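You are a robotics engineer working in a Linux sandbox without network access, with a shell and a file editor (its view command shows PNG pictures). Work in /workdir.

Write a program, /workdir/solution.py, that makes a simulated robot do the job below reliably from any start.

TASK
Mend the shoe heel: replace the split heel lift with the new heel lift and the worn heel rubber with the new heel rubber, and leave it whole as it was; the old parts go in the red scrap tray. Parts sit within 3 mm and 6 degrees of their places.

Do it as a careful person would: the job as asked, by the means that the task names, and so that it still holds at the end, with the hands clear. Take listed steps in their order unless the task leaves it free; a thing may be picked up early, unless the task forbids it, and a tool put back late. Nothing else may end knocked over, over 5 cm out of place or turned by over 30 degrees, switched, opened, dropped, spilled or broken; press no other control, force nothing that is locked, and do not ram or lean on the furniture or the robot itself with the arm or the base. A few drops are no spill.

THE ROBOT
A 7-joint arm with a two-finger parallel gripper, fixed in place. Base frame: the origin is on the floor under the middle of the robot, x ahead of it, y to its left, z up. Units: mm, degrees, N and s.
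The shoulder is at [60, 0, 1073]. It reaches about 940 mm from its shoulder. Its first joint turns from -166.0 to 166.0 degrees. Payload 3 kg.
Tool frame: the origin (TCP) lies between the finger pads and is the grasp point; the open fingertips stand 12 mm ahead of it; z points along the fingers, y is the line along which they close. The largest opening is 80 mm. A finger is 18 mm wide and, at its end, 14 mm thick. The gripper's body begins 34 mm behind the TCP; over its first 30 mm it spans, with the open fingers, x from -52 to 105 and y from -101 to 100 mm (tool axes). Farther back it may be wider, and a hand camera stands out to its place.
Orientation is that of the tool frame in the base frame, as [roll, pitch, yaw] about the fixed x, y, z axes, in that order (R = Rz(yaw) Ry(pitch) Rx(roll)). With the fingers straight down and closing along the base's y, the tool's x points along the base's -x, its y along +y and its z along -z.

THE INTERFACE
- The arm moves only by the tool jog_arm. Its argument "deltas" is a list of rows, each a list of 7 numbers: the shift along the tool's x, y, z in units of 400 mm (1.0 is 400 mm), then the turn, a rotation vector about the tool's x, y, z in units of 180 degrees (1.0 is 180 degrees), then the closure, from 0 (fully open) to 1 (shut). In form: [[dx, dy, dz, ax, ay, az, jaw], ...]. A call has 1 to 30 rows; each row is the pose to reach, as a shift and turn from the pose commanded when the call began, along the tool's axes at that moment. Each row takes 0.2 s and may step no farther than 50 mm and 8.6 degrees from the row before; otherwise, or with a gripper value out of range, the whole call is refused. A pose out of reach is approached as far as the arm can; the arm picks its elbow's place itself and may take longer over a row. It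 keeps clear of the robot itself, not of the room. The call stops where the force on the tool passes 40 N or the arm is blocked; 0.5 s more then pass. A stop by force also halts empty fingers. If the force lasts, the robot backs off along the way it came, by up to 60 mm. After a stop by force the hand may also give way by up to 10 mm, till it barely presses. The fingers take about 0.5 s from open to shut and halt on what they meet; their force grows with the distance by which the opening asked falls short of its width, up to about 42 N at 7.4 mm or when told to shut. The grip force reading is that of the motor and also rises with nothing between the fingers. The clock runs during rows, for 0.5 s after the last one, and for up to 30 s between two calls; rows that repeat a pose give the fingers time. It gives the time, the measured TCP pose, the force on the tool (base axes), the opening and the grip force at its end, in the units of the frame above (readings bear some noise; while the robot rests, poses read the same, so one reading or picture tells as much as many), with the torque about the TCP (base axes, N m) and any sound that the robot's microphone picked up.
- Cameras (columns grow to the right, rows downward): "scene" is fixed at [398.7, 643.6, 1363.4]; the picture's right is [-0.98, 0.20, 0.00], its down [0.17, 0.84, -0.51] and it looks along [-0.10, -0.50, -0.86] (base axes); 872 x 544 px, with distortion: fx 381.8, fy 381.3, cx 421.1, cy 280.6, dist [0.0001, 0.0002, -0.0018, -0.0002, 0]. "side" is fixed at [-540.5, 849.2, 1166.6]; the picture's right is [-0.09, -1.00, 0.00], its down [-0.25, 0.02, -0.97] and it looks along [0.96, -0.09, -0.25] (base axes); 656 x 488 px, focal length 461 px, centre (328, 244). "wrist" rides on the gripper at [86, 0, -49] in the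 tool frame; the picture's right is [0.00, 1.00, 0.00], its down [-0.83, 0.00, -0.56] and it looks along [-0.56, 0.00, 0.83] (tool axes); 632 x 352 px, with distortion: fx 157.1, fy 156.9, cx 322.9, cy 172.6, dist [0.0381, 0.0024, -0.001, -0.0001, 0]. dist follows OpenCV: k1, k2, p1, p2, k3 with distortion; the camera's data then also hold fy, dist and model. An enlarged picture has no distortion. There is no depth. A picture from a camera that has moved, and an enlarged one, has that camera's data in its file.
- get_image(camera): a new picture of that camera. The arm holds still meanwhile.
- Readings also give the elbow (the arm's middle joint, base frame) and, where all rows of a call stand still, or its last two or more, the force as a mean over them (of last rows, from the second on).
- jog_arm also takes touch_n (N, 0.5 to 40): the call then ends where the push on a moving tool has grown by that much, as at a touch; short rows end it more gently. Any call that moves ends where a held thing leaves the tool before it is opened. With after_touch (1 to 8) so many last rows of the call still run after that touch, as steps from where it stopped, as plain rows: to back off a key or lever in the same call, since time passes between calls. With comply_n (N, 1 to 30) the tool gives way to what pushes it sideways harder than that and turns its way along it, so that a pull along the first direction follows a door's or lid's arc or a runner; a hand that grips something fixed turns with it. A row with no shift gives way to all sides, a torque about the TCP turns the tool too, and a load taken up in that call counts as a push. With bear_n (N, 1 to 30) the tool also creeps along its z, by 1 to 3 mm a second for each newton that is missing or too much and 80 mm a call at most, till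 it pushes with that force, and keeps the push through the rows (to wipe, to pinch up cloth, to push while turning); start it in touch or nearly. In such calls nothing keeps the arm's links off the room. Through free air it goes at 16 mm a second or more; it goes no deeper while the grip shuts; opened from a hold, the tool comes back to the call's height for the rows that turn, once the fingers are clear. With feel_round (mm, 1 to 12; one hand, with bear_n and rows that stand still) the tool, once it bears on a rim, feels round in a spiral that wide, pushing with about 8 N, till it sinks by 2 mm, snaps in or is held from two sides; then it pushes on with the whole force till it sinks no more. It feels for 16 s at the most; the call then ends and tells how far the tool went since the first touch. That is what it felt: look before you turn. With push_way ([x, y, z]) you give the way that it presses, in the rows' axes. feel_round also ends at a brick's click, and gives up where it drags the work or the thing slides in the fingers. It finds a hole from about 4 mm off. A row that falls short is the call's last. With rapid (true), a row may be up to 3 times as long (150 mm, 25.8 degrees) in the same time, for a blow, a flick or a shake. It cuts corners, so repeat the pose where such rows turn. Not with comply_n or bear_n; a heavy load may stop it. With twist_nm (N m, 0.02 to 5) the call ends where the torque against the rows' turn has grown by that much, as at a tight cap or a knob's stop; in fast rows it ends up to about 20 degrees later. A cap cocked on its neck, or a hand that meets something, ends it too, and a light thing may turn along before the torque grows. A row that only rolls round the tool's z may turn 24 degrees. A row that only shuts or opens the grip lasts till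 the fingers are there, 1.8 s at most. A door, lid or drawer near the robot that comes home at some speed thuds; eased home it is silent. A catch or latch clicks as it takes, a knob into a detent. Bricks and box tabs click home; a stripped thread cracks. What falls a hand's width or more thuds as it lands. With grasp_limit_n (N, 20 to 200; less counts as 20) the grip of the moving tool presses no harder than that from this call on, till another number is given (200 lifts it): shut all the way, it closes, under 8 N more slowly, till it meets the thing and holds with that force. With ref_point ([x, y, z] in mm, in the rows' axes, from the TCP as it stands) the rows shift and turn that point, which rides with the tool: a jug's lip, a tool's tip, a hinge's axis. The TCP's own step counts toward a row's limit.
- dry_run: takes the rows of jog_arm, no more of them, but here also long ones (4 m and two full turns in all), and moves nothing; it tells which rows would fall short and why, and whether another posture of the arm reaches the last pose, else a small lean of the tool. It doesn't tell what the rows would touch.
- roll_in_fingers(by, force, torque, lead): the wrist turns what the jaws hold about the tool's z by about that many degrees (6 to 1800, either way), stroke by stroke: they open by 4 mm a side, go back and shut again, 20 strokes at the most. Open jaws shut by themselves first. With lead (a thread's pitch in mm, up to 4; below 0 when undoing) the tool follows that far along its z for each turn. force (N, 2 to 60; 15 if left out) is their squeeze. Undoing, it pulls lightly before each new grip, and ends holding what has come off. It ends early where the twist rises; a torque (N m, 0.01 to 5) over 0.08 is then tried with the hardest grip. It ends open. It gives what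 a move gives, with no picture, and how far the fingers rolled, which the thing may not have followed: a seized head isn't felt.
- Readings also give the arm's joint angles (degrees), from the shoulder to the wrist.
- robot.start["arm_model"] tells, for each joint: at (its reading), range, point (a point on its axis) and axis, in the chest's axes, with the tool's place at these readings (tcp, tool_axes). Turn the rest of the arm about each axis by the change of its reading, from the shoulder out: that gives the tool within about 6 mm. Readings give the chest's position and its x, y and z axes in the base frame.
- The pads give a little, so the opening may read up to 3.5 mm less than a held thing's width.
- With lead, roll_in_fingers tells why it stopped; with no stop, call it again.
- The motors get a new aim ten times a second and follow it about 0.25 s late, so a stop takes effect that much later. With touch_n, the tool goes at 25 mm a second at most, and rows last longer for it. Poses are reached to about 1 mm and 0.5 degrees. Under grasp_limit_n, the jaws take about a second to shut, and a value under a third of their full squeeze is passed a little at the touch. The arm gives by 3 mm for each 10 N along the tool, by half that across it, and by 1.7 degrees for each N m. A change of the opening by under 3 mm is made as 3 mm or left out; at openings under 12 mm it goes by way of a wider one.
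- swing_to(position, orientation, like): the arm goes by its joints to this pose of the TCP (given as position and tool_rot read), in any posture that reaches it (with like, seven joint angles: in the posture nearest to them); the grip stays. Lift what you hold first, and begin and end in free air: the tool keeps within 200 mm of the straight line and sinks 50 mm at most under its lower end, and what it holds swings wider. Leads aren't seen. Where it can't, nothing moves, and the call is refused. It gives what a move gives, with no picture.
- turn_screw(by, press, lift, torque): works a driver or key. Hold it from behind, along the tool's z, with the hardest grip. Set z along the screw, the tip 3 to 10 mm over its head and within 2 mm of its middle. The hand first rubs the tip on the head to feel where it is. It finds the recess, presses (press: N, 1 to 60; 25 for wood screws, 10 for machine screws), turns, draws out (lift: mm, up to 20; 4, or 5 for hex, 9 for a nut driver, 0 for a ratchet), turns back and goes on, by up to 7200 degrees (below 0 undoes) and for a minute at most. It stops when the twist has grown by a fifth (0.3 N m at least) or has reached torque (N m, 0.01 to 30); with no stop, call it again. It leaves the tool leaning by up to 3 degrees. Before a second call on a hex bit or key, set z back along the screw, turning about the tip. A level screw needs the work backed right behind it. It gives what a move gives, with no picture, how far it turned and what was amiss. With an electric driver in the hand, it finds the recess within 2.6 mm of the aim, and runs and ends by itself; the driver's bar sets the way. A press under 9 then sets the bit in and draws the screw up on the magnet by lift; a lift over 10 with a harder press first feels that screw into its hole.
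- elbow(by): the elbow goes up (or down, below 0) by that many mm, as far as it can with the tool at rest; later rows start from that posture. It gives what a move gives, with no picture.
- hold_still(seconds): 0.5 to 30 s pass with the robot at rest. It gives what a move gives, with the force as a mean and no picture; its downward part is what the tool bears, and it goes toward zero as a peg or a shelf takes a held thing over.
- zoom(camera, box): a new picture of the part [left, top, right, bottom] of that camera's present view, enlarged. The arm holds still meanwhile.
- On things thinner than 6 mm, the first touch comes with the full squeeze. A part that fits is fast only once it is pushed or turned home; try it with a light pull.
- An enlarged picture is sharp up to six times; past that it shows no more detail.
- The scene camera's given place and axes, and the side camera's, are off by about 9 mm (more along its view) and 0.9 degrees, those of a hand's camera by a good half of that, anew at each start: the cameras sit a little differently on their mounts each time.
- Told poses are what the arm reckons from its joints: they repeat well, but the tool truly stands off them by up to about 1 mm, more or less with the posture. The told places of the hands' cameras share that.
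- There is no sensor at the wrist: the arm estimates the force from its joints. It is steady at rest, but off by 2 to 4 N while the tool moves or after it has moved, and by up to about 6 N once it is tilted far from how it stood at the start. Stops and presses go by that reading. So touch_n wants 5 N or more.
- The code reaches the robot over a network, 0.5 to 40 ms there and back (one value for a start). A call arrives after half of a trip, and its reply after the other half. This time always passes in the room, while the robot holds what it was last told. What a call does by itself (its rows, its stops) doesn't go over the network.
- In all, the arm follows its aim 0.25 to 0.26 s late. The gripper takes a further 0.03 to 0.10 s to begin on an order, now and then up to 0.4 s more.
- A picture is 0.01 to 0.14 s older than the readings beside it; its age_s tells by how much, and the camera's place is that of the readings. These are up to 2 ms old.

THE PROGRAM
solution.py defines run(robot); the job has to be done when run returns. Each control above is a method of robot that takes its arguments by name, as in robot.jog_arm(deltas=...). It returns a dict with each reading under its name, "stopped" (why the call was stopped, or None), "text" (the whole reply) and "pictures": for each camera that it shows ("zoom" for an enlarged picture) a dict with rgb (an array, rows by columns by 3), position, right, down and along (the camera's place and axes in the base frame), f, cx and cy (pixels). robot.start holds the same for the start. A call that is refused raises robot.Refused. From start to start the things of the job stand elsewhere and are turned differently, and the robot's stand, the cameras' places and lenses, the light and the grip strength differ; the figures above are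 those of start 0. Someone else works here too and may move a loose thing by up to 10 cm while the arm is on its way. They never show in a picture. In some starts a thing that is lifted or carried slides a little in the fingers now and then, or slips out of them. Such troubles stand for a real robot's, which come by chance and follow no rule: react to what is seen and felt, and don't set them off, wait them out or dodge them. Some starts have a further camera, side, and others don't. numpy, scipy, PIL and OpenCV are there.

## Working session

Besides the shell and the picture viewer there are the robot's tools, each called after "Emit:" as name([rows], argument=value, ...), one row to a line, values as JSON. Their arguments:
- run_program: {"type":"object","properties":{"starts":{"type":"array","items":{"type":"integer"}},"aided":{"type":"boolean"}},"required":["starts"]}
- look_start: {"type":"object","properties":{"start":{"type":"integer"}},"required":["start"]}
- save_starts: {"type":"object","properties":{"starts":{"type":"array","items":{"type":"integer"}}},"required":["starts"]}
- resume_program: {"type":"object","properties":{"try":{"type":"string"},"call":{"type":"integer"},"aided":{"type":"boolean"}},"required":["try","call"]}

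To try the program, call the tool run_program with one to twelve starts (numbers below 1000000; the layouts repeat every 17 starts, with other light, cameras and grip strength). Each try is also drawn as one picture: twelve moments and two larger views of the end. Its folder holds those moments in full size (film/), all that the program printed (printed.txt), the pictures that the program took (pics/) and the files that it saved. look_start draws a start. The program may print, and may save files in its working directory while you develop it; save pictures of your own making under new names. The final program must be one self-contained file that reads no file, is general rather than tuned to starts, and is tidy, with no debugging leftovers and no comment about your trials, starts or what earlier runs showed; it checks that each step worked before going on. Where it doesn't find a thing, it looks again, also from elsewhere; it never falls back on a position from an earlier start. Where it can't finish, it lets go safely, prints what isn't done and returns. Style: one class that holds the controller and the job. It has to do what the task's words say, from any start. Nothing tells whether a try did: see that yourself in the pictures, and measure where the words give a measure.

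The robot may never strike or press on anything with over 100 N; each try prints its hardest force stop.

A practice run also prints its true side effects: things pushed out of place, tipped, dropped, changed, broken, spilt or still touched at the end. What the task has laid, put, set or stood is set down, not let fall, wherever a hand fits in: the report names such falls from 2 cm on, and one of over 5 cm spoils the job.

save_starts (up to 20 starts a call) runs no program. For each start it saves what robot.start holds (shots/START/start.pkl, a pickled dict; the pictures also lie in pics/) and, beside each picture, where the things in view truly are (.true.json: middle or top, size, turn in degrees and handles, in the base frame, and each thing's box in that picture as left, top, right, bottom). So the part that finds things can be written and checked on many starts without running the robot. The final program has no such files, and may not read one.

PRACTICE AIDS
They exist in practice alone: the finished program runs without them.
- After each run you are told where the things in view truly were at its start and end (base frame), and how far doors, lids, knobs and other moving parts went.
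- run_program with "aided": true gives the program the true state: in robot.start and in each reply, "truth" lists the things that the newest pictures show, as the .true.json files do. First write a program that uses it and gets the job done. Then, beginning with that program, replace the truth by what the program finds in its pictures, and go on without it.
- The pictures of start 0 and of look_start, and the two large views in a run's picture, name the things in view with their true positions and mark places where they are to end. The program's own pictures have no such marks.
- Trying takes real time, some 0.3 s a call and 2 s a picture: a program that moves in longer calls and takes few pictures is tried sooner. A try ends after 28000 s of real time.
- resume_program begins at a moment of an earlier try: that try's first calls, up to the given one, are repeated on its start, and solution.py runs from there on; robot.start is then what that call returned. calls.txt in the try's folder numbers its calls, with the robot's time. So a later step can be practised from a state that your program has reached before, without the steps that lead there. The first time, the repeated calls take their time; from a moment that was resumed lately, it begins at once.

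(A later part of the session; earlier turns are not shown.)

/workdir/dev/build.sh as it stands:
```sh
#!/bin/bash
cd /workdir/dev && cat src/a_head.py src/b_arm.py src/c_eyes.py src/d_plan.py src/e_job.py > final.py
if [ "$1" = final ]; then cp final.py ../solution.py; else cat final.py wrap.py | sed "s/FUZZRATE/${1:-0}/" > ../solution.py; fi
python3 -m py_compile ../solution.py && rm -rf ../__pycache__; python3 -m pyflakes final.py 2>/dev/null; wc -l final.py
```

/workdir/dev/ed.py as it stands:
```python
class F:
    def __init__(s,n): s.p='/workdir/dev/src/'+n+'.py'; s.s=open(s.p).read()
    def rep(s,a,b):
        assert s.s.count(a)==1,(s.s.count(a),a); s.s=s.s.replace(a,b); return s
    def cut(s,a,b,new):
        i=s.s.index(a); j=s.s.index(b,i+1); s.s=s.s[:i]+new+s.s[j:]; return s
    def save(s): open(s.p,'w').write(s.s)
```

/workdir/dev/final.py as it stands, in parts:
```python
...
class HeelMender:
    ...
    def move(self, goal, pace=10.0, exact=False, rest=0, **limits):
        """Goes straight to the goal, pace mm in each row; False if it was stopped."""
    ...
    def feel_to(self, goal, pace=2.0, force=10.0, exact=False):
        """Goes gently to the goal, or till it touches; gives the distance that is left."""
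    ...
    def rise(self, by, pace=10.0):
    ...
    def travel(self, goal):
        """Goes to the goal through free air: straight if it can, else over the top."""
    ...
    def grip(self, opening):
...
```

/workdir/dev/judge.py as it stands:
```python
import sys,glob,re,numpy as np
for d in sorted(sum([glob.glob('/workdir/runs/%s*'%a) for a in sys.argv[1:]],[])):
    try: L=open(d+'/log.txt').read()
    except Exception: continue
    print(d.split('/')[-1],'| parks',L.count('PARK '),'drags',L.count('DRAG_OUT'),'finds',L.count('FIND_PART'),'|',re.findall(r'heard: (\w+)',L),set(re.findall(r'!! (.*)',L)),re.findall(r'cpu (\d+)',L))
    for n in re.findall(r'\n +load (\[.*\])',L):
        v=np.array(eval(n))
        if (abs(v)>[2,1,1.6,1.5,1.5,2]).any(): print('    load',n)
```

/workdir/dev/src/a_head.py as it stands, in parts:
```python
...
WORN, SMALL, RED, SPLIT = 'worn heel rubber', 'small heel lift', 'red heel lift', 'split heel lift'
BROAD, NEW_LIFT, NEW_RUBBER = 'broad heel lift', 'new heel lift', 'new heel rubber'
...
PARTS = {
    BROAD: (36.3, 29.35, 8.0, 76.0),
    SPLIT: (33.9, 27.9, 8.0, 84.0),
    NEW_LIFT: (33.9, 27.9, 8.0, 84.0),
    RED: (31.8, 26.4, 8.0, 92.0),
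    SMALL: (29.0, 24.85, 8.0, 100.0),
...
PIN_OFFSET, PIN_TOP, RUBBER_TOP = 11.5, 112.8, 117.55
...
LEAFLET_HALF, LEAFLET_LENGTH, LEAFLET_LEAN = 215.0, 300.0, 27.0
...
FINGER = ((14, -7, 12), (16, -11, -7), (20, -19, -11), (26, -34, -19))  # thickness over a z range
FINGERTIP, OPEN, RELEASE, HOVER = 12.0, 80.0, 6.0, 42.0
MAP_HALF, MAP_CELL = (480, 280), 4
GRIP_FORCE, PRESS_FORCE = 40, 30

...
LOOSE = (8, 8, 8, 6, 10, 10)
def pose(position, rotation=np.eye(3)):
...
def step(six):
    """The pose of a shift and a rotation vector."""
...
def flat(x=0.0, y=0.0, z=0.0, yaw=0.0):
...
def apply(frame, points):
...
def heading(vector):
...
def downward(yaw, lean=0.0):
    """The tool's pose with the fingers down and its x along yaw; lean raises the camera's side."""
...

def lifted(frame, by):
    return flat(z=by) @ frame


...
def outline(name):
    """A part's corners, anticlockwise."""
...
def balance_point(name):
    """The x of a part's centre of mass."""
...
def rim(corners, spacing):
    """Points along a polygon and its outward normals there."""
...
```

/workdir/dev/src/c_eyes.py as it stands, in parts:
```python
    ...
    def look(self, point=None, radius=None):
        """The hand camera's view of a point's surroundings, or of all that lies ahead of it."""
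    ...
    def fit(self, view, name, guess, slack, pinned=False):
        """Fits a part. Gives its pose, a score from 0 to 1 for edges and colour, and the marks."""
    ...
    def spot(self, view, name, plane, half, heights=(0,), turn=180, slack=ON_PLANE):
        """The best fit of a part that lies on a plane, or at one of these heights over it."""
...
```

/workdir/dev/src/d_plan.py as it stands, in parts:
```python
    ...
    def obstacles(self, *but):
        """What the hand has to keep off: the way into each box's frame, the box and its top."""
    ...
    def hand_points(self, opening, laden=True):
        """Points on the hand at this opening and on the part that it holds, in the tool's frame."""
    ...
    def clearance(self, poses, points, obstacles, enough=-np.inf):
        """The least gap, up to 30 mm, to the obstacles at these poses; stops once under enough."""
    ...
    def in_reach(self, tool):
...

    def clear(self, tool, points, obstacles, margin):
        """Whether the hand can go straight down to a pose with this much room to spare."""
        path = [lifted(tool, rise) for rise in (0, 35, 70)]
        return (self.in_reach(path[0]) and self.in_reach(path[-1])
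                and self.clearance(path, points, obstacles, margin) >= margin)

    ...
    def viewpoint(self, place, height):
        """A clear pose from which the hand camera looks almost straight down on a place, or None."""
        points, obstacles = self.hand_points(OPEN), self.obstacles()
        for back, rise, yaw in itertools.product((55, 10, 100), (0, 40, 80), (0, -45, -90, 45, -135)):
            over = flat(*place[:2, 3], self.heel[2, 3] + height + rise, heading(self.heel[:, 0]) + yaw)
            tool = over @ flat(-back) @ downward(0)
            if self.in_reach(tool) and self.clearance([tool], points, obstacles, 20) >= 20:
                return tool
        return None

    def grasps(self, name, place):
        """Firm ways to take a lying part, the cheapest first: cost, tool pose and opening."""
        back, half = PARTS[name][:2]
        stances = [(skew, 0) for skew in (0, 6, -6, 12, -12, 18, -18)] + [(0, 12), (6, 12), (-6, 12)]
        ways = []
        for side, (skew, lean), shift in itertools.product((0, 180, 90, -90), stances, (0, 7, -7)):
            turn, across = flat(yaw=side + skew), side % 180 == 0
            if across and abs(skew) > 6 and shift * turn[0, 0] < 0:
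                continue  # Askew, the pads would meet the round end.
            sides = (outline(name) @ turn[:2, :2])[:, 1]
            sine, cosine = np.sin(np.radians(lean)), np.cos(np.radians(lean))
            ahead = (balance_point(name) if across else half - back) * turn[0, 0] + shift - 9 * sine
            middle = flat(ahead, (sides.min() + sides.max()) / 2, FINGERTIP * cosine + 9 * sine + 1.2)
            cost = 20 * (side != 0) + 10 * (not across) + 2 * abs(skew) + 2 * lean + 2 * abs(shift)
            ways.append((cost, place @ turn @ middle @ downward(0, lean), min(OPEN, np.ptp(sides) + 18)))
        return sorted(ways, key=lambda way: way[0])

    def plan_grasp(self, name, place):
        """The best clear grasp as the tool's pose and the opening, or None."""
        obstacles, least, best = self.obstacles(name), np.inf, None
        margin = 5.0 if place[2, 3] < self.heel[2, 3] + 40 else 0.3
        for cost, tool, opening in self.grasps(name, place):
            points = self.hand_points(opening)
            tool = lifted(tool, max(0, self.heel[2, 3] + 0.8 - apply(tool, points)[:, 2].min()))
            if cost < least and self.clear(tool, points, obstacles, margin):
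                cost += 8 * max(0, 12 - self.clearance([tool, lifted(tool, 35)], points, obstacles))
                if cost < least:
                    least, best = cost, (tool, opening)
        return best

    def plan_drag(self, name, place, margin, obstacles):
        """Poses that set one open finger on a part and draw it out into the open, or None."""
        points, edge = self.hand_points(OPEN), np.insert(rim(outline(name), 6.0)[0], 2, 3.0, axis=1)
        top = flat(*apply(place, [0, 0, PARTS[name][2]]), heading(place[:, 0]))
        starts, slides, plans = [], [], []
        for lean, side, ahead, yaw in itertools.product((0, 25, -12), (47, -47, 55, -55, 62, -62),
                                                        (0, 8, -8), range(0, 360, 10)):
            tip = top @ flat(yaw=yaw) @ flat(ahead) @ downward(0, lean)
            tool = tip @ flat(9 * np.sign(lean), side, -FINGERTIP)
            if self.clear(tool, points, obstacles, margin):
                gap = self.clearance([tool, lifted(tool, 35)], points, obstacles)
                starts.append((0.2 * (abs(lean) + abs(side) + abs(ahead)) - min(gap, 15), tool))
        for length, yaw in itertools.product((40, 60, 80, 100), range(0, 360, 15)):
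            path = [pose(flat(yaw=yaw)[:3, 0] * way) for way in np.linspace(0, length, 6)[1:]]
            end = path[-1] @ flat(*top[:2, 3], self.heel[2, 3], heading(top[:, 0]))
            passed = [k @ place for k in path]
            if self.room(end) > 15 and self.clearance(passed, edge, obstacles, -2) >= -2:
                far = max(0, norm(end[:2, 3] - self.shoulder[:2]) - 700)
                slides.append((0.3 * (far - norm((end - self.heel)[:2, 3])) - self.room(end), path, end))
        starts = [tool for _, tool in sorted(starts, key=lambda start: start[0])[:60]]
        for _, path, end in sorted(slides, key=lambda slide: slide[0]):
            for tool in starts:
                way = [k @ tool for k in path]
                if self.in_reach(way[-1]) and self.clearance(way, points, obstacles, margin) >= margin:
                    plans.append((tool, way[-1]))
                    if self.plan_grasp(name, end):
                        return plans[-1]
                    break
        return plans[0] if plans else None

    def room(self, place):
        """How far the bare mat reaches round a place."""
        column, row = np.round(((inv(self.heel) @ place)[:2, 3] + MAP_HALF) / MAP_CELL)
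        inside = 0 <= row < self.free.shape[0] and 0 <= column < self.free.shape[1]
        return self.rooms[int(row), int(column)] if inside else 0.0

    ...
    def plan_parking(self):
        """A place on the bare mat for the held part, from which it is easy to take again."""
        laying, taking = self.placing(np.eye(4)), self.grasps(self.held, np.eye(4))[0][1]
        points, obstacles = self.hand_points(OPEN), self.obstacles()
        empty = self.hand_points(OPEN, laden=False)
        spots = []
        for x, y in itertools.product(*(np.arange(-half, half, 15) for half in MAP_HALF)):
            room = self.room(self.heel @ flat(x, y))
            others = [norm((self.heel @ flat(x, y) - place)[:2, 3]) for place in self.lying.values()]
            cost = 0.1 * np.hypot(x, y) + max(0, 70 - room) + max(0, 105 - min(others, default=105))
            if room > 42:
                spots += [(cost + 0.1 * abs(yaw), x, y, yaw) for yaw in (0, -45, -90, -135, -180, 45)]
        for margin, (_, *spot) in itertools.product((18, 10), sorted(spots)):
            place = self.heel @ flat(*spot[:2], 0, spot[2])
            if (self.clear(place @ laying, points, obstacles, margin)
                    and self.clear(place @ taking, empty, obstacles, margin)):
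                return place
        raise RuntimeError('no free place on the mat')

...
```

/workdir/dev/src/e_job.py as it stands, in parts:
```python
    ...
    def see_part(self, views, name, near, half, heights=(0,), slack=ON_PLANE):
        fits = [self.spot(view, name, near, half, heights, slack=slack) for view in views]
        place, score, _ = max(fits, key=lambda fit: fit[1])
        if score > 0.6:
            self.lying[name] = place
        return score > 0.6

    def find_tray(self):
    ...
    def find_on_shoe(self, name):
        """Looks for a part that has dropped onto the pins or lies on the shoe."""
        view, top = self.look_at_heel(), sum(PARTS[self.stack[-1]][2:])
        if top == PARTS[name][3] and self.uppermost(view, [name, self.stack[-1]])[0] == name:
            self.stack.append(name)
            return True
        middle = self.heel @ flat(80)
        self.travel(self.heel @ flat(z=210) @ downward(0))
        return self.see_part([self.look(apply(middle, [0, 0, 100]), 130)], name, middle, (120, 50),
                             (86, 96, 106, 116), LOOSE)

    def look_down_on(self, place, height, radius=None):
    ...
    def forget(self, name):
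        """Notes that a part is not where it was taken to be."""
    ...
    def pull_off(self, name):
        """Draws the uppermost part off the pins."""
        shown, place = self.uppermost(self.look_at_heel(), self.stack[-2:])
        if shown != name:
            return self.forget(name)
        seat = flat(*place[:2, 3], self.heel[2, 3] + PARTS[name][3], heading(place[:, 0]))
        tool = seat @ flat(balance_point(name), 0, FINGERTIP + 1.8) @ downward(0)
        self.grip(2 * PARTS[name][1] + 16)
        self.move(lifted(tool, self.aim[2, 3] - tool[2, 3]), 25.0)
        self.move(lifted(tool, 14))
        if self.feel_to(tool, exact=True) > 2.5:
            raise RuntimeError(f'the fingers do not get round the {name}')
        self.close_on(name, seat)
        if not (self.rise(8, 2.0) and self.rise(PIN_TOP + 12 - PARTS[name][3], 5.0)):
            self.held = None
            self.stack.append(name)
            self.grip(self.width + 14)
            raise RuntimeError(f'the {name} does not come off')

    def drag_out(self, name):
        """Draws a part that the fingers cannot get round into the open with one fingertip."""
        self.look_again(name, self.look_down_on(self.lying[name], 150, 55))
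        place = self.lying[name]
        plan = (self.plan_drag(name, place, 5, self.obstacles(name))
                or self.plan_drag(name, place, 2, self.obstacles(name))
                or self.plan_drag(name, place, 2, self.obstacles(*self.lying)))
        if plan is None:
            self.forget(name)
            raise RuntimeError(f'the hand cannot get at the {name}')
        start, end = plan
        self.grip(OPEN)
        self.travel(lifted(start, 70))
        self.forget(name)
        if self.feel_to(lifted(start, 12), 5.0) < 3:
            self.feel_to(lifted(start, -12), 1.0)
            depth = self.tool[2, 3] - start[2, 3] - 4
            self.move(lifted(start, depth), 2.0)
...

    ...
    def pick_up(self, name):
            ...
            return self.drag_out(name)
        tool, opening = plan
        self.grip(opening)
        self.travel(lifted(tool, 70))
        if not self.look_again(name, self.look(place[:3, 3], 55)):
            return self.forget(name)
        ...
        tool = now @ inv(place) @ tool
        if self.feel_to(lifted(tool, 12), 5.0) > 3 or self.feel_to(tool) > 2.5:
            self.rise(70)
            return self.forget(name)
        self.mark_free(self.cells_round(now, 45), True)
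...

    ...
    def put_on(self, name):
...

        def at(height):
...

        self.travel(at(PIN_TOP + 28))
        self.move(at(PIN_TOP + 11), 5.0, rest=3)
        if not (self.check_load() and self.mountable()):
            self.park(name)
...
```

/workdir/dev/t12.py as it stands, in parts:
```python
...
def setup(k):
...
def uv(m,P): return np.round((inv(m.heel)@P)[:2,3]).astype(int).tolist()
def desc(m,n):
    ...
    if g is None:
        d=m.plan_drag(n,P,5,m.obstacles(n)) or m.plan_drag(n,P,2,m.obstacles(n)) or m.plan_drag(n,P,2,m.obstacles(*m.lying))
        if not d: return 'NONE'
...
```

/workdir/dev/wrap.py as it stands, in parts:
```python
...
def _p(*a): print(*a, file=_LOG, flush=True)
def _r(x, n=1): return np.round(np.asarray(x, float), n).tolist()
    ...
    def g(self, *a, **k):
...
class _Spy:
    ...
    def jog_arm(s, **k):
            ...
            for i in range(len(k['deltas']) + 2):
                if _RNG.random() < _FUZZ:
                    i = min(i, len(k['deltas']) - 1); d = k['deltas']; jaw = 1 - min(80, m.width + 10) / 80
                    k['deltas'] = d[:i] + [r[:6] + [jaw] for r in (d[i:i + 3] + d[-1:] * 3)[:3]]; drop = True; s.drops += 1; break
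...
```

```bash
cd /workdir/dev && cp -r src src_016 && cat > e31.py <<'EOF'
from ed import F
(F('a_head')
 .rep("""def lifted(frame, by):
    return flat(z=by) @ frame
""", """def lifted(frame, by, up=(0, 0, 1)):
    return pose(np.multiply(up, by)) @ frame
""")
 .rep("FINGERTIP, OPEN, RELEASE, HOVER = 12.0, 80.0, 6.0, 42.0\n",
      "FINGERTIP, OPEN, RELEASE, HOVER = 12.0, 80.0, 6.0, 42.0\nOVER_PINS, BESIDE_HEEL = PIN_TOP + 10, -78.0\n").save())
(F('d_plan')
 .rep("""    def clear(self, tool, points, obstacles, margin):
        \"\"\"Whether the hand can go straight down to a pose with this much room to spare.\"\"\"
        path = [lifted(tool, rise) for rise in (0, 35, 70)]
""", """    def clear(self, tool, points, obstacles, margin, up=(0, 0, 1)):
        \"\"\"Whether the hand can go straight down to a pose with this much room to spare.\"\"\"
        path = [lifted(tool, rise, up) for rise in (0, 35, 70)]
""")
 .rep("""        for back, rise, yaw in itertools.product((55, 10, 100), (0, 40, 80), (0, -45, -90, 45, -135)):
            over = flat(*place[:2, 3], self.heel[2, 3] + height + rise, heading(self.heel[:, 0]) + yaw)
            tool = over @ flat(-back) @ downward(0)
""", """        for lean, back, rise, yaw in itertools.product((0, 30), (55, 10, 100), (0, 40, 80),
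                                                       (0, -45, -90, 45, -135, 90, 120)):
            over = flat(*place[:2, 3], self.heel[2, 3] + height + rise, heading(self.heel[:, 0]) + yaw)
            tool = over @ flat(-back) @ downward(0, lean)
""")
 .cut("        stances = [(skew, 0)", "        ways = []", """        stances = [*itertools.product((0, 6, -6, 12, -12, 18, -18), (0,)),
                   *itertools.product((0, 6, -6), (12, -12, 25, 38, 50))]
""")
 .cut("            ahead = (balance_point(name) if across", "        return sorted(ways", """            ahead = (balance_point(name) if across else half - back) * turn[0, 0] + shift - 6 * sine
            middle = flat(ahead, (sides.min() + sides.max()) / 2, FINGERTIP * cosine + 1.2)
            tool = place @ turn @ middle @ downward(0, lean)
            tilt = np.degrees(np.arccos(np.clip(-tool[2, 2], -1, 1)))
            cost = 20 * (side != 0) + 10 * (not across) + 2 * (abs(skew) + abs(shift)) + abs(lean) + tilt
            if tilt < 60:
                ways.append((cost + max(0, tilt - 25), tool, min(OPEN, np.ptp(sides) + 18)))
""")
 .rep("""            if cost < least and self.clear(tool, points, obstacles, margin):
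                cost += 8 * max(0, 12 - self.clearance([tool, lifted(tool, 35)], points, obstacles))
""", """            if cost < least and self.clear(tool, points, obstacles, margin, up):
                cost += 8 * max(0, 12 - self.clearance([tool, lifted(tool, 35, up)], points, obstacles))
""")
 .rep("""        obstacles, least, best = self.obstacles(name), np.inf, None
""", """        obstacles, up, least, best = self.obstacles(name), place[:3, 2], np.inf, None
""")
 .rep("""                                                        (0, 8, -8), range(0, 360, 10)):
""", """                                                        (0, 8, -8, 15), range(0, 360, 10)):
""")
 .rep("""        for length, yaw in itertools.product((40, 60, 80, 100), range(0, 360, 15)):
""", """        for length, yaw in itertools.product((40, 60, 80, 100), range(0, 360, 5)):
""")
 .rep("""            passed = [k @ place for k in path]
            if self.room(end) > 15 and self.clearance(passed, edge, obstacles, -2) >= -2:
                far = max(0, norm(end[:2, 3] - self.shoulder[:2]) - 700)
                slides.append((0.3 * (far - norm((end - self.heel)[:2, 3])) - self.room(end), path, end))
""", """            rub = -min(0, self.clearance([k @ place for k in path], edge, obstacles, -6))
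            if self.room(end) > 15 and rub < 6:
                cost = 8 * rub + 0.3 * (self.remoteness(end) - norm((end - self.heel)[:2, 3]))
                slides.append((cost - self.room(end), path, end))
""")
 .rep("""    def room(self, place):
""", """    def remoteness(self, place):
        \"\"\"How far a place lies beyond the arm's easy reach.\"\"\"
        return max(0, norm(place[:2, 3] - self.shoulder[:2]) - 700)

    def room(self, place):
""")
 .rep("""            room = self.room(self.heel @ flat(x, y))
            others = [norm((self.heel @ flat(x, y) - place)[:2, 3]) for place in self.lying.values()]
            cost = 0.1 * np.hypot(x, y) + max(0, 70 - room) + max(0, 105 - min(others, default=105))
            if room > 42:
""", """            place = self.heel @ flat(x, y)
            room, gaps = self.room(place), [norm((place - other)[:2, 3]) for other in self.lying.values()]
            if room > 42:
                cost = 0.1 * np.hypot(x, y) + 0.3 * self.remoteness(place)
                cost += max(0, 70 - room) + max(0, 105 - min(gaps, default=105))
""").save())
(F('e_job')
 .rep("""        \"\"\"Looks for a part that has dropped onto the pins or lies on the shoe.\"\"\"
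""", """        \"\"\"Looks for a part that has dropped into its seat, lies on the shoe or leans on the pins.\"\"\"
""")
 .rep("""        return self.see_part([self.look(apply(middle, [0, 0, 100]), 130)], name, middle, (120, 50),
                             (86, 96, 106, 116), LOOSE)
""", """        view = self.look(apply(middle, [0, 0, 100]), 130)
        fits = [self.spot(view, name, middle, (120, 50), (86, 96, 106, 116), slack=LOOSE)]
        for side in (-1, 1):
            if max(fit[1] for fit in fits) < 0.8:
                self.travel(self.heel @ flat(0, 15 * side, 185) @ downward(90 * side))
                view = self.look(apply(self.heel, [0, 0, PIN_TOP]), 65)
                planes = [self.heel @ step([0, 0, PIN_TOP, -side * tilt, 0, 0]) for tilt in range(0, 91, 15)]
                fits += [self.spot(view, name, plane, (35, 35), (-8, 0, 8), slack=LOOSE) for plane in planes]
        return self.note_best(name, fits)
""")
 .rep("""        fits = [self.spot(view, name, near, half, heights, slack=slack) for view in views]
        place, score, _ = max(fits, key=lambda fit: fit[1])
""", """        fits = [self.spot(view, name, near, half, heights, slack=slack) for view in views]
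        return self.note_best(name, fits)

    def note_best(self, name, fits):
        place, score, _ = max(fits, key=lambda fit: fit[1])
""")
 .rep("""self.rise(PIN_TOP + 12 - PARTS[name][3], 5.0)):
            self.held = None
            self.stack.append(name)
            self.grip(self.width + 14)
            raise RuntimeError(f'the {name} does not come off')
""", """self.rise(OVER_PINS - 8 - PARTS[name][3], 5.0)):
            self.held = None
            self.stack.append(name)
            self.grip(self.width + 14)
            raise RuntimeError(f'the {name} does not come off')
        self.move(lifted(self.aim, BESIDE_HEEL, self.heel[:3, 1]), 15.0)
""")
 .rep("""        tool, opening = plan
        self.grip(opening)
        self.travel(lifted(tool, 70))
""", """        (tool, opening), up = plan, place[:3, 2]
        self.grip(opening)
        self.travel(lifted(tool, 70, up))
""")
 .rep("""        if self.feel_to(lifted(tool, 12), 5.0) > 3 or self.feel_to(tool) > 2.5:
            self.rise(70)
""", """        if self.feel_to(lifted(tool, 12, up), 5.0) > 3 or self.feel_to(tool) > 2.5:
            self.move(lifted(tool, 70, up))
""")
 .rep("""        self.travel(at(PIN_TOP + 28))
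        self.move(at(PIN_TOP + 11), 5.0, rest=3)
""", """        self.travel(lifted(at(OVER_PINS), BESIDE_HEEL, self.heel[:3, 1]))
        self.move(at(OVER_PINS), 15.0, rest=3)
""").save())
EOF
python3 e31.py && ./build.sh 0 && cat > t20.py <<'EOF'
import sys; sys.argv=['x','0']
exec(open('t12.py').read().split("if __name__")[0])
m,v0=setup(0);m.stack=[BROAD,NEW_LIFT];m.lying={}
print(uv(m,m.heel),m.heel[:3,3])
for u,v in ((-242,3),(-300,0),(-260,80),(-340,60),(-340,110)):
  for y in (-45,0,30):
    m.lying[RED]=m.heel@flat(u,v,0,y);t=time.time();print((u,v,y),round(m.remoteness(m.lying[RED])+700),m.viewpoint(m.lying[RED],150) is not None,desc(m,RED),'%.0fs'%(time.time()-t),end=' | ')
  print()
m,v0=setup(4);m.stack=[BROAD];m.leaflet=m.heel@flat(-28,112,0,4)@step([0,-10,0,-LEAFLET_LEAN,0,0]);m.lying={NEW_RUBBER:m.heel@flat(-102,10,0,-64)}
for u,v,y in ((1,74.7,2.4),(15,75,0),(30,76,0),(-20,72,0)):
    m.lying[NEW_LIFT]=m.heel@flat(u,v,0,y);t=time.time();print((u,v,y),desc(m,NEW_LIFT),'%.0fs'%(time.time()-t))
# leaning on pins
for side in (-1,1):
 for th in (30,48,65,82):
  o=[]
  for spin in (0,20,45,70,90,135,180):
    n=SMALL if th<40 else NEW_LIFT;m.stack=[BROAD,NEW_LIFT,RED] if th<40 else [BROAD];m.lying={}
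    P=m.heel@step([0,3*side,PIN_TOP-1,-side*th,0,0])@flat(yaw=spin)
    low=apply(P,np.insert(outline(n),2,0,axis=1))[:,2].min()-m.heel[2,3]-PARTS[n][3]
    P=m.heel@step([0,3*side,PIN_TOP-1,-side*th,0,0])@flat(0,side*low/np.sin(np.radians(th)),0,spin)
    m.lying[n]=P;g=m.plan_grasp(n,P)
    if g: Q=inv(P)@g[0];o.append('%d:%.0f/%.0f t%.0f'%(spin,heading(Q[:,0]),np.degrees(np.arcsin(Q[2,0])),np.degrees(np.arccos(-g[0][2,2]))))
    else: o.append('%d:NONE'%spin)
  print(side,th,*o,sep=' | ')
EOF
python3 t20.py
```

```text
1292 final.py
[0, 0] [414.81324423 635.98675577 740.        ]
(-242, 3, -45) 830 True  174/25 0s | (-242, 3, 0) 830 True   90/25 0s | (-242, 3, 30) 830 True   90/25 0s | 
(-300, 0, -45) 860 True  180/38 0s | (-300, 0, 0) 860 True   96/38 0s | (-300, 0, 30) 860 True   90/38 0s | 
(-260, 80, -45) 905 True NONE 2s | (-260, 80, 0) 905 True NONE 3s | (-260, 80, 30) 905 True NONE 3s | 
(-340, 60, -45) 932 True NONE 4s | (-340, 60, 0) 932 True NONE 4s | (-340, 60, 30) 932 True NONE 3s | 
(-340, 110, -45) 973 True NONE 3s | (-340, 110, 0) 973 True NONE 3s | (-340, 110, 30) 973 True NONE 3s | 
(1, 74.7, 2.4) NONE 9s
(15, 75, 0) NONE 11s
(30, 76, 0) NONE 13s
(-20, 72, 0) DRAG[-120, 63]/0 8s
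-1 | 30 | 0:-90/25 t5 | 20:-96/25 t8 | 45:12/0 t30 | 70:0/-12 t19 | 90:-0/-12 t18 | 135:-18/-0 t30 | 180:90/25 t5
-1 | 48 | 0:-90/38 t10 | 20:-90/25 t26 | 45:-96/25 t32 | 70:0/-12 t37 | 90:0/-12 t36 | 135:-18/-0 t48 | 180:90/38 t10
-1 | 65 | 0:-90/50 t15 | 20:-90/50 t22 | 45:-96/50 t36 | 70:-174/50 t19 | 90:180/50 t15 | 135:-6/-12 t56 | 180:96/50 t16
-1 | 82 | 0:-90/50 t32 | 20:-90/50 t37 | 45:-96/50 t47 | 70:-174/50 t34 | 90:180/50 t32 | 135:NONE | 180:96/50 t32
1 | 30 | 0:90/25 t5 | 20:90/12 t19 | 45:6/25 t18 | 70:0/25 t10 | 90:-0/25 t5 | 135:174/-12 t22 | 180:-90/25 t5
1 | 48 | 0:90/38 t10 | 20:90/38 t17 | 45:6/38 t28 | 70:0/25 t26 | 90:0/38 t10 | 135:-84/38 t28 | 180:-90/38 t10
1 | 65 | 0:NONE | 20:90/50 t22 | 45:NONE | 70:NONE | 90:NONE | 135:NONE | 180:NONE
1 | 82 | 0:NONE | 20:NONE | 45:NONE | 70:NONE | 90:NONE | 135:NONE | 180:NONE
```

```bash
cd /workdir/dev && cat > t21.py <<'EOF'
import sys; sys.argv=['x','0']
exec(open('t12.py').read().split("if __name__")[0])
m,v0=setup(4);m.stack=[BROAD];m.leaflet=m.heel@flat(-28,112,0,4)@step([0,-10,0,-LEAFLET_LEAN,0,0]);m.lying={}
points=m.hand_points(OPEN);obs=m.obstacles()
names=['tray']*4+['plate','body','waist','sole1','sole2','pins','stack','leaflet']
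for u in (1,15,30,60,100):
  place=m.heel@flat(u,74.7,0,2.4);top=place@flat(z=8);res=[]
  for lean,roll,side,ahead,yaw in itertools.product((0,12,25,35,-12),(0,10,20),(47,-47,62,-62,68,-68),(0,10,-10,20,-20),list(range(-130,-49,10))+list(range(50,131,10))):
    tip=top@flat(yaw=yaw)@flat(ahead)@downward(0,lean)
    s=np.sign(side)
    tool=tip@flat(0,side-47*s)@step([0,0,0,-s*roll,0,0])@flat(9*np.sign(lean),47*s,-FINGERTIP)
    if not m.in_reach(tool): continue
    g=m.clearance([tool],points,obs,-8)
    if g>-8: res.append((round(g,1),lean,roll,side,ahead,yaw,[(n,round(m.clearance([tool],points,[o]))) for n,o in zip(names,obs) if m.clearance([tool],points,[o])<g+4]))
  res.sort(key=lambda r:-r[0]);print(u,len(res))
  for r in res[:3]+[r for r in res if r[2]==0][:2]: print('   ',r)
EOF
time python3 t21.py
```

```text
1 151
    (np.float64(2.8), 0, 0, 68, 0, -90, [('leaflet', 3)])
    (np.float64(2.1), 12, 0, 68, 10, -90, [('plate', 2)])
    (np.float64(1.6), -12, 0, 68, -10, -90, [('leaflet', 2)])
    (np.float64(2.8), 0, 0, 68, 0, -90, [('leaflet', 3)])
    (np.float64(2.1), 12, 0, 68, 10, -90, [('plate', 2)])
15 81
    (np.float64(-1.6), 25, 20, 62, 20, -90, [('plate', 1), ('sole1', -1), ('pins', -2), ('stack', -1), ('leaflet', 2)])
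    (np.float64(-1.8), 25, 20, 68, 20, -90, [('plate', 1), ('sole1', -1), ('pins', -2), ('stack', -1), ('leaflet', 1)])
    (np.float64(-2.0), 0, 0, 62, 10, -100, [('body', 0), ('waist', -2), ('stack', 1), ('leaflet', 1)])
    (np.float64(-2.0), 0, 0, 62, 10, -100, [('body', 0), ('waist', -2), ('stack', 1), ('leaflet', 1)])
    (np.float64(-2.0), 0, 0, 68, 10, -100, [('waist', -2), ('leaflet', -1)])
30 47
    (np.float64(-1.6), 25, 20, 62, 20, -90, [('plate', 1), ('sole1', -1), ('pins', -2), ('stack', -1)])
    (np.float64(-1.7), 25, 20, 68, 20, -80, [('plate', 0), ('body', 2), ('pins', -1), ('stack', -1), ('leaflet', -2)])
    (np.float64(-1.8), 25, 20, 68, 20, -90, [('plate', 1), ('sole1', -1), ('pins', -2), ('stack', -1)])
    (np.float64(-7.9), 25, 0, 47, 10, -80, [('stack', -8), ('leaflet', -6)])
    (np.float64(-7.9), 25, 0, 47, 10, -70, [('stack', -8), ('leaflet', -5)])
60 32
    (np.float64(-2.8), 25, 10, 62, 20, -90, [('waist', -2), ('pins', -2), ('stack', -3)])
    (np.float64(-3.2), 25, 20, 62, 20, -90, [('waist', -3), ('sole1', -1), ('sole2', -3), ('pins', -2)])
    (np.float64(-3.2), 25, 20, 62, 20, -80, [('waist', -3), ('sole1', 0), ('pins', 0), ('leaflet', -1)])
    (np.float64(-7.9), 25, 0, 62, 10, -90, [('stack', -8), ('leaflet', -7)])
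    (np.float64(-7.9), 25, 0, 62, 10, -80, [('waist', -6), ('stack', -8)])
100 2
    (np.float64(-4.8), 25, 10, 68, 10, -90, [('waist', -5), ('sole1', -4), ('leaflet', -3)])
    (np.float64(-4.8), 25, 10, 68, 20, -90, [('waist', -5), ('sole1', -4)])
real	0m58.305s
user	0m58.032s
sys	0m0.080s
```

```bash
cd /workdir/dev && cat > e32.py <<'EOF'
from ed import F
(F('d_plan')
 .cut("    def plan_drag(", "    def remoteness(", '''    def finger_holds(self, name, place, obstacles):
        """Tool poses that set one open finger on a part, the best first, each with its gap."""
        points, holds = self.hand_points(OPEN), []
        top = flat(*apply(place, [0, 0, PARTS[name][2]]), heading(place[:, 0]))
        stances = (0, 0), (12, 0), (25, 0), (38, 0), (-12, 0), (25, 20)
        for (lean, roll), side, aside, ahead, yaw in itertools.product(
                stances, (1, -1), (0, 11, 21), (0, 9, -9, 18), range(0, 360, 10)):
            tip = top @ flat(yaw=yaw) @ flat(ahead) @ downward(0, lean)
            tool = tip @ step([0, side * aside, 0, -side * roll, 0, 0])
            tool = tool @ flat(9 * np.sign(lean), side * (OPEN / 2 + 7), -FINGERTIP)
            if self.clear(tool, points, obstacles, -1.5):
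                gap = self.clearance([tool, lifted(tool, 35)], points, obstacles)
                holds.append((0.2 * (abs(lean) + roll + aside + abs(ahead)) - min(gap, 15), tool, gap))
        return [hold[1:] for hold in sorted(holds, key=lambda hold: hold[0])]

    def slides(self, name, place, obstacles):
        """Ways to slide a part into the open, the best first: the shifts along it and its end."""
        edge, slides = np.insert(rim(outline(name), 6.0)[0], 2, 3.0, axis=1), []
        for length, yaw in itertools.product((40, 60, 80, 100), range(0, 360, 5)):
            shifts = [pose(flat(yaw=yaw)[:3, 0] * way) for way in np.linspace(0, length, 6)[1:]]
            end = shifts[-1] @ flat(*place[:2, 3], self.heel[2, 3], heading(place[:, 0]))
            rub = -min(0, self.clearance([shift @ place for shift in shifts], edge, obstacles, -6))
            if self.room(end) > 15 and rub < 6:
                cost = 8 * rub + 0.3 * (self.remoteness(end) - norm((end - self.heel)[:2, 3]))
                slides.append((cost - self.room(end), shifts, end))
        return [slide[1:] for slide in sorted(slides, key=lambda slide: slide[0])]

    def plan_drag(self, name, place, obstacles):
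        """The first and last pose of a stroke that draws a part out with one finger, or None."""
        holds, slides = self.finger_holds(name, place, obstacles), self.slides(name, place, obstacles)
        points, plans = self.hand_points(OPEN), []
        for margin in (5, 2, -1.5):
            tools = [tool for tool, gap in holds if gap >= margin][:40]
            for shifts, end in slides:
                ways = ([shift @ tool for shift in (np.eye(4), *shifts)] for tool in tools)
                way = next((way for way in ways if self.in_reach(way[-1])
                            and self.clearance(way, points, obstacles, margin) >= margin), None)
                if way:
                    plans.append((way[0], way[-1]))
                    if self.plan_grasp(name, end):
                        return plans[-1]
            if plans:
                return plans[0]
        return None

''').save())
(F('e_job')
 .cut("        plan = (self.plan_drag(", "        if plan is None:\n            self.forget(name)\n            raise RuntimeError(f'the hand cannot", """        plan = (self.plan_drag(name, place, self.obstacles(name))
                or self.plan_drag(name, place, self.obstacles(*self.lying)))
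""").save())
s=open('t12.py').read().replace("m.plan_drag(n,P,5,m.obstacles(n)) or m.plan_drag(n,P,2,m.obstacles(n)) or m.plan_drag(n,P,2,m.obstacles(*m.lying))","m.plan_drag(n,P,m.obstacles(n)) or m.plan_drag(n,P,m.obstacles(*m.lying))");open('t12.py','w').write(s)
EOF
python3 e32.py && ./build.sh 0 && cat > t22.py <<'EOF'
import sys; sys.argv=['x','0']
exec(open('t12.py').read().split("if __name__")[0])
for v0 in (112,124,138):
  m,_=setup(4);m.stack=[BROAD];m.leaflet=m.heel@flat(-28,v0,0,4*(v0==112))@step([0,-10,0,-LEAFLET_LEAN,0,0]);m.lying={NEW_RUBBER:m.heel@flat(-102,10,0,-64)}
  for u,v,y in ((1,74.7,2.4),(15,75,0),(30,76,0),(60,76,0),(-20,72,0)):
    m.lying[NEW_LIFT]=m.heel@flat(u,v,0,y);t=time.time();print(v0,(u,v,y),desc(m,NEW_LIFT),'%.0fs'%(time.time()-t),end=' | ',flush=True)
  print()
m,v0=setup(0);m.stack=[BROAD,NEW_LIFT];m.lying={}
for u,v in ((-300,30),(-260,60),(-260,80)):
    m.lying[RED]=m.heel@flat(u,v,0,0);t=time.time();print((u,v),round(m.remoteness(m.lying[RED])+700),desc(m,RED),'%.0fs'%(time.time()-t),end=' | ')
EOF
time python3 t22.py
```

```text
1306 final.py
112 (1, 74.7, 2.4) DRAG[-79, 68]/0 10s | 112 (15, 75, 0) NONE 15s | 112 (30, 76, 0) NONE 16s | 112 (60, 76, 0) NONE 14s | 112 (-20, 72, 0) DRAG[-120, 63]/0 13s | 
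124 (1, 74.7, 2.4) DRAG[-99, 75]/0 10s | 124 (15, 75, 0) DRAG[-85, 75]/12 9s | 124 (30, 76, 0) NONE 13s | 124 (60, 76, 0) NONE 16s | 124 (-20, 72, 0) DRAG[-120, 72]/0 9s | 
138 (1, 74.7, 2.4) DRAG[-99, 75]/0 9s | 138 (15, 75, 0) DRAG[-85, 75]/0 10s | 138 (30, 76, 0) DRAG[-70, 76]/12 10s | 138 (60, 76, 0) NONE 16s | 138 (-20, 72, 0) DRAG[-120, 72]/0 10s | 
(-300, 30) 885 DRAG[-265, 10]/38 2s | (-260, 60) 888 DRAG[-265, 0]/38 2s | (-260, 80) 905 NONE 2s | 
real	3m5.414s
user	3m4.397s
sys	0m0.087s
```

```bash
cd /workdir/dev && python3 - <<'EOF'
s=open('wrap.py').read()
s=s.replace("                if _RNG.random() < _FUZZ:\n","""                row = k['deltas'][min(i, len(k['deltas']) - 1)]; Q = (inv(m.heel) @ m.aim @ step(np.multiply(row[:6], [400, 400, 400, 180, 180, 180])) @ m.load)[:3, 3]
                if _RNG.random() < (_FUZZ if _FUZZ > 0 else -_FUZZ * (abs(Q[0]) < 30 and -55 < Q[1] < 20 and Q[2] > PIN_TOP + 1) * (0.25 if abs(Q[1]) < 4 else 1)):
                    _p('  FUZZ at', _r(Q))
""")
open('wrap.py','w').write(s)
s=open('judge.py').read()
open('drops.py','w').write('''import sys,glob,re
for d in sorted(sum([glob.glob('/workdir/runs/%s*'%a) for a in sys.argv[1:]],[])):
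    L=open(d+'/log.txt').read().split('\\n');print(d.split('/')[-1])
    idx=[i for i,l in enumerate(L) if 'left the tool' in l]
    for i,j in zip(idx,idx[1:]+[len(L)]):
        name=re.search(r'the (.*) is not in',next(l for l in L[i:] if '!!' in l)).group(1);sh=name.replace(' heel','')
        at=L[i-1].strip() if 'FUZZ at' in L[i-1] else 'REAL '+re.search(r'\\(.*?\\)',L[i]).group(0)[:18]
        tr=next((m.group(1) for l in L[i:j] for m in [re.search(sh+r' (\\([^)]*\\)(tilt[\\d.]+)?)',l)] if m and 'truth' in l),'?')
        seq=[];
        for l in L[i+2:j]:
            t=l.strip().split(' ')[0]
            if t in('PICK_UP','DRAG_OUT','FIND_ON_SHOE','SET_DOWN','PULL_OFF'): seq.append(t[:4].lower())
            if t=='!!' and (not seq or seq[-1]!='!') and 'not in the fingers' not in l: seq.append('!')
            if re.match(r'^(SCRAP|PARK|REFIT|MAKE_HANDY|PRESS)',l) and name not in l: break
        print('  ',i,sh,at[5:],'->',re.sub(r' p-?0.0 r-?0.0','',tr),' '.join(seq)[:70])
''')
EOF
./build.sh -0.2
```

```text
1306 final.py
```

Emit:
run_program(starts=[0,5,7,13], aided=true)

```text
start 0: the program ran to its end; ended at 1172 s after 608 calls; force stops 0; side effects: heel rubber worn on the floor; heel rubber worn was dropped, not set down; picture: runs/017_start0/film.png
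truly, at the start (base frame, mm): broad heel lift middle [411.0, 640.0, 820.0], turned -45.0 degrees; new heel lift middle [196.0, 694.0, 744.0], turned 51.0 degrees; red heel lift middle [413.0, 638.0, 836.0], turned -45.0 degrees; small heel lift middle [413.0, 637.0, 844.0], turned -45.0 degrees; new heel rubber middle [299.0, 648.0, 744.0], turned -159.0 degrees; split heel lift middle [412.0, 639.0, 828.0], turned -45.0 degrees; worn heel rubber middle [414.0, 637.0, 853.0], turned -45.0 degrees; red scrap tray top [607.0, 395.0, 744.0], turned -45.0 degrees
truly, at the end (base frame, mm): broad heel lift middle [411.0, 640.0, 820.0], turned -45.0 degrees; new heel lift middle [412.0, 639.0, 828.0], turned -45.0 degrees; red heel lift middle [413.0, 638.0, 836.0], turned -45.0 degrees; small heel lift middle [414.0, 637.0, 844.0], turned -45.0 degrees; new heel rubber middle [414.0, 637.0, 853.0], turned -45.0 degrees; split heel lift middle [587.0, 378.0, 748.0], turned -90.0 degrees; worn heel rubber middle [-257.0, 676.0, 4.0], turned -156.0 degrees; red scrap tray top [610.0, 395.0, 744.0], turned -45.0 degrees; heel leaflet middle [542.0, 805.0, 873.0], turned -38.0 degrees; red scrap tray middle [610.0, 395.0, 754.0], turned -45.0 degrees
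Trouble: the worn heel rubber is not in the fingers.
Trouble: the worn heel rubber is not in sight.
Trouble: the worn heel rubber is not in sight.
Trouble: the worn heel rubber is not in sight.
Trouble: the worn heel rubber is not in sight.
Trouble: the worn heel rubber is not in sight.
Trouble: the small heel lift is not in the fingers.
Trouble: the small heel lift is not in the fingers.
Trouble: the red heel lift is not in the fingers.
Trouble: the red heel lift is not in the fingers.
Trouble: the worn heel rubber is not in sight.
Trouble: the worn heel rubber is not in sight.
Trouble: the worn heel rubber is not in sight.
Trouble: the worn heel rubber is not in sight.
Trouble: the worn heel rubber is not in sight.
Trouble: the worn heel rubber is not in sight.
Not done: scrap the worn heel rubber; check the worn heel rubber

start 5: the program ran to its end; ended at 1009 s after 551 calls; force stops 0; side effects: none; picture: runs/017_start5/film.png
truly, at the start (base frame, mm): broad heel lift middle [305.0, 605.0, 820.0], turned -45.0 degrees; new heel lift middle [268.0, 744.0, 744.0], turned 108.0 degrees; red heel lift middle [307.0, 603.0, 836.0], turned -45.0 degrees; small heel lift middle [307.0, 602.0, 844.0], turned -45.0 degrees; new heel rubber middle [350.0, 662.0, 744.0], turned 80.0 degrees; split heel lift middle [306.0, 604.0, 828.0], turned -45.0 degrees; worn heel rubber middle [308.0, 601.0, 853.0], turned -45.0 degrees; red scrap tray top [501.0, 359.0, 744.0], turned -45.0 degrees
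truly, at the end (base frame, mm): broad heel lift middle [304.0, 605.0, 820.0], turned -44.0 degrees; new heel lift middle [306.0, 604.0, 828.0], turned -45.0 degrees; red heel lift middle [307.0, 603.0, 836.0], turned -45.0 degrees; small heel lift middle [307.0, 602.0, 844.0], turned -45.0 degrees; new heel rubber middle [227.0, 630.0, 764.0], turned -106.0 degrees; split heel lift middle [477.0, 343.0, 748.0], turned -90.0 degrees; worn heel rubber middle [525.0, 384.0, 748.0], turned -90.0 degrees; heel leaflet middle [489.0, 744.0, 873.0], turned -45.0 degrees; red scrap tray middle [501.0, 359.0, 754.0], turned -45.0 degrees
Trouble: the small heel lift is not in the fingers.
Trouble: the red heel lift is not in the fingers.
Trouble: the split heel lift is not in the fingers.
Trouble: the split heel lift is not in the fingers.
Trouble: the new heel lift is not in the fingers.
Trouble: the new heel lift is not in the fingers.
Trouble: the new heel lift is not in the fingers.
Trouble: the new heel rubber is not in the fingers.
Trouble: the new heel rubber is not in sight.
Trouble: the new heel rubber is not in sight.
Trouble: the new heel rubber is not in sight.
Trouble: the new heel rubber is not in sight.
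Trouble: the new heel rubber is not in sight.
Not done: put on the new heel rubber; press the rubber home; check the worn heel rubber; check the split heel lift; check the new heel rubber

start 7: the program ran to its end; ended at 298 s after 151 calls; force stops 0; side effects: none; picture: runs/017_start7/film.png
truly, at the start (base frame, mm): broad heel lift middle [411.0, 640.0, 820.0], turned -45.0 degrees; new heel lift middle [144.0, 761.0, 744.0], turned -119.0 degrees; red heel lift middle [413.0, 638.0, 836.0], turned -45.0 degrees; small heel lift middle [413.0, 637.0, 844.0], turned -45.0 degrees; new heel rubber middle [275.0, 678.0, 744.0], turned -94.0 degrees; split heel lift middle [412.0, 639.0, 828.0], turned -45.0 degrees; worn heel rubber middle [414.0, 637.0, 853.0], turned -45.0 degrees; red scrap tray top [607.0, 395.0, 744.0], turned -45.0 degrees
truly, at the end (base frame, mm): broad heel lift middle [411.0, 640.0, 820.0], turned -45.0 degrees; new heel lift middle [144.0, 761.0, 744.0], turned -119.0 degrees; red heel lift middle [413.0, 639.0, 836.0], turned -45.0 degrees; small heel lift middle [373.0, 579.0, 749.0], turned 129.0 degrees; new heel rubber middle [275.0, 678.0, 744.0], turned -94.0 degrees; split heel lift middle [412.0, 639.0, 828.0], turned -45.0 degrees; worn heel rubber middle [583.0, 369.0, 748.0], turned 0.0 degrees; red scrap tray top [607.0, 394.0, 744.0], turned -45.0 degrees; heel leaflet middle [509.0, 795.0, 873.0], turned -46.0 degrees; red scrap tray middle [607.0, 394.0, 754.0], turned -45.0 degrees
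Trouble: the worn heel rubber is not in the fingers.
Trouble: the small heel lift is not in the fingers.
Trouble: the small heel lift is not in the fingers.
Trouble: the small heel lift is not in the fingers.
Trouble: no free place on the mat.
Trouble: no free place on the mat.
Trouble: no free place on the mat.
Trouble: no free place on the mat.
Trouble: no free place on the mat.
Trouble: no free place on the mat.
Trouble: no free place on the mat.
Trouble: no free place on the mat.
Trouble: no free place on the mat.
Not done: set aside the small heel lift; set aside the red heel lift; scrap the split heel lift; put on the new heel lift; lay out the new heel rubber; put back the red heel lift; put back the small heel lift; put on the new heel rubber; press the rubber home; check the worn heel rubber; check the split heel lift; check the new heel rubber

start 13: the program ran to its end; ended at 482 s after 245 calls; force stops 0; side effects: none; picture: runs/017_start13/film.png
truly, at the start (base frame, mm): broad heel lift middle [446.0, 604.0, 820.0], turned -45.0 degrees; new heel lift middle [404.0, 706.0, 744.0], turned 0.0 degrees; red heel lift middle [448.0, 603.0, 836.0], turned -45.0 degrees; small heel lift middle [449.0, 602.0, 844.0], turned -45.0 degrees; new heel rubber middle [330.0, 542.0, 744.0], turned 88.0 degrees; split heel lift middle [447.0, 604.0, 828.0], turned -45.0 degrees; worn heel rubber middle [450.0, 601.0, 853.0], turned -45.0 degrees; red scrap tray top [642.0, 359.0, 744.0], turned -45.0 degrees
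truly, at the end (base frame, mm): broad heel lift middle [446.0, 604.0, 820.0], turned -45.0 degrees; new heel lift middle [404.0, 706.0, 744.0], turned 0.0 degrees; red heel lift middle [448.0, 602.0, 836.0], turned -45.0 degrees; small heel lift middle [466.0, 463.0, 767.0], turned 26.0 degrees; new heel rubber middle [330.0, 542.0, 744.0], turned 88.0 degrees; split heel lift middle [447.0, 604.0, 828.0], turned -45.0 degrees; worn heel rubber middle [618.0, 334.0, 748.0], turned -89.0 degrees; red scrap tray top [642.0, 359.0, 744.0], turned -45.0 degrees
Trouble: the worn heel rubber is not in the fingers.
Trouble: the worn heel rubber is not in the fingers.
Trouble: the small heel lift is not in the fingers.
Trouble: the small heel lift is not in the fingers.
Trouble: the small heel lift is not in sight.
Trouble: the small heel lift is not in sight.
Trouble: the small heel lift is not in sight.
Trouble: the small heel lift is not in sight.
Not done: set aside the small heel lift; set aside the red heel lift; scrap the split heel lift; put on the new heel lift; lay out the new heel rubber; put back the red heel lift; put back the small heel lift; put on the new heel rubber; press the rubber home; check the worn heel rubber; check the split heel lift; check the new heel rubber
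```

```bash
cd /workdir/dev && python3 drops.py 017; grep -n "truth" ../runs/017_start5/log.txt | tail -1 | cut -c1-200;  grep -n "truth" ../runs/017_start13/log.txt | tail -1| cut -c1-200; grep -n "truth" ../runs/017_start7/log.txt | tail -2| cut -c1-200; grep -n "plan_parking\|load \[" ../runs/017_start7/log.txt | tail -16 | head -8 | cut -c1-150
```

```text
017_start0
017_start13
017_start5
   96 small lift (-89.4 -85.6 57.1  -> (-112.7 -84.1 4.2 y0.1) pick set_
   313 split lift (89.4 -119.8 61.0  -> (34.4 -120.7 46.2 y-87.9)tilt180 pick set_
   622 new rubber (-55.4 -37.9 152.0 -> (-78.8 -37.4 24.2 y-60.9)tilt90 find ! find pick find ! find ! find ! find !
017_start7
633:    truth new rubber (-78.8 -37.4 24.2 y-60.9 p0.0 r0.0)tilt90
210:     truth red lift (-2.6 -0.4 96.4 y-0.0 p0.0 r0.0) small lift (108.3 -86.1 27.4 y71.0 p0.0 r0.0)tilt90
177:     truth small lift (10.2 -69.3 9.0 y173.7 p0.0 r0.0)tilt169
217:     truth small lift (10.2 -69.3 51.0 y173.7 p0.0 r0.0)tilt169
96:   load [-1.3, -0.4, 1.3, 0.5, -0.3, 0.8]
220:   load [-6.3, -2.3, -1.7, 9.3, -10.0, -89.7]
```

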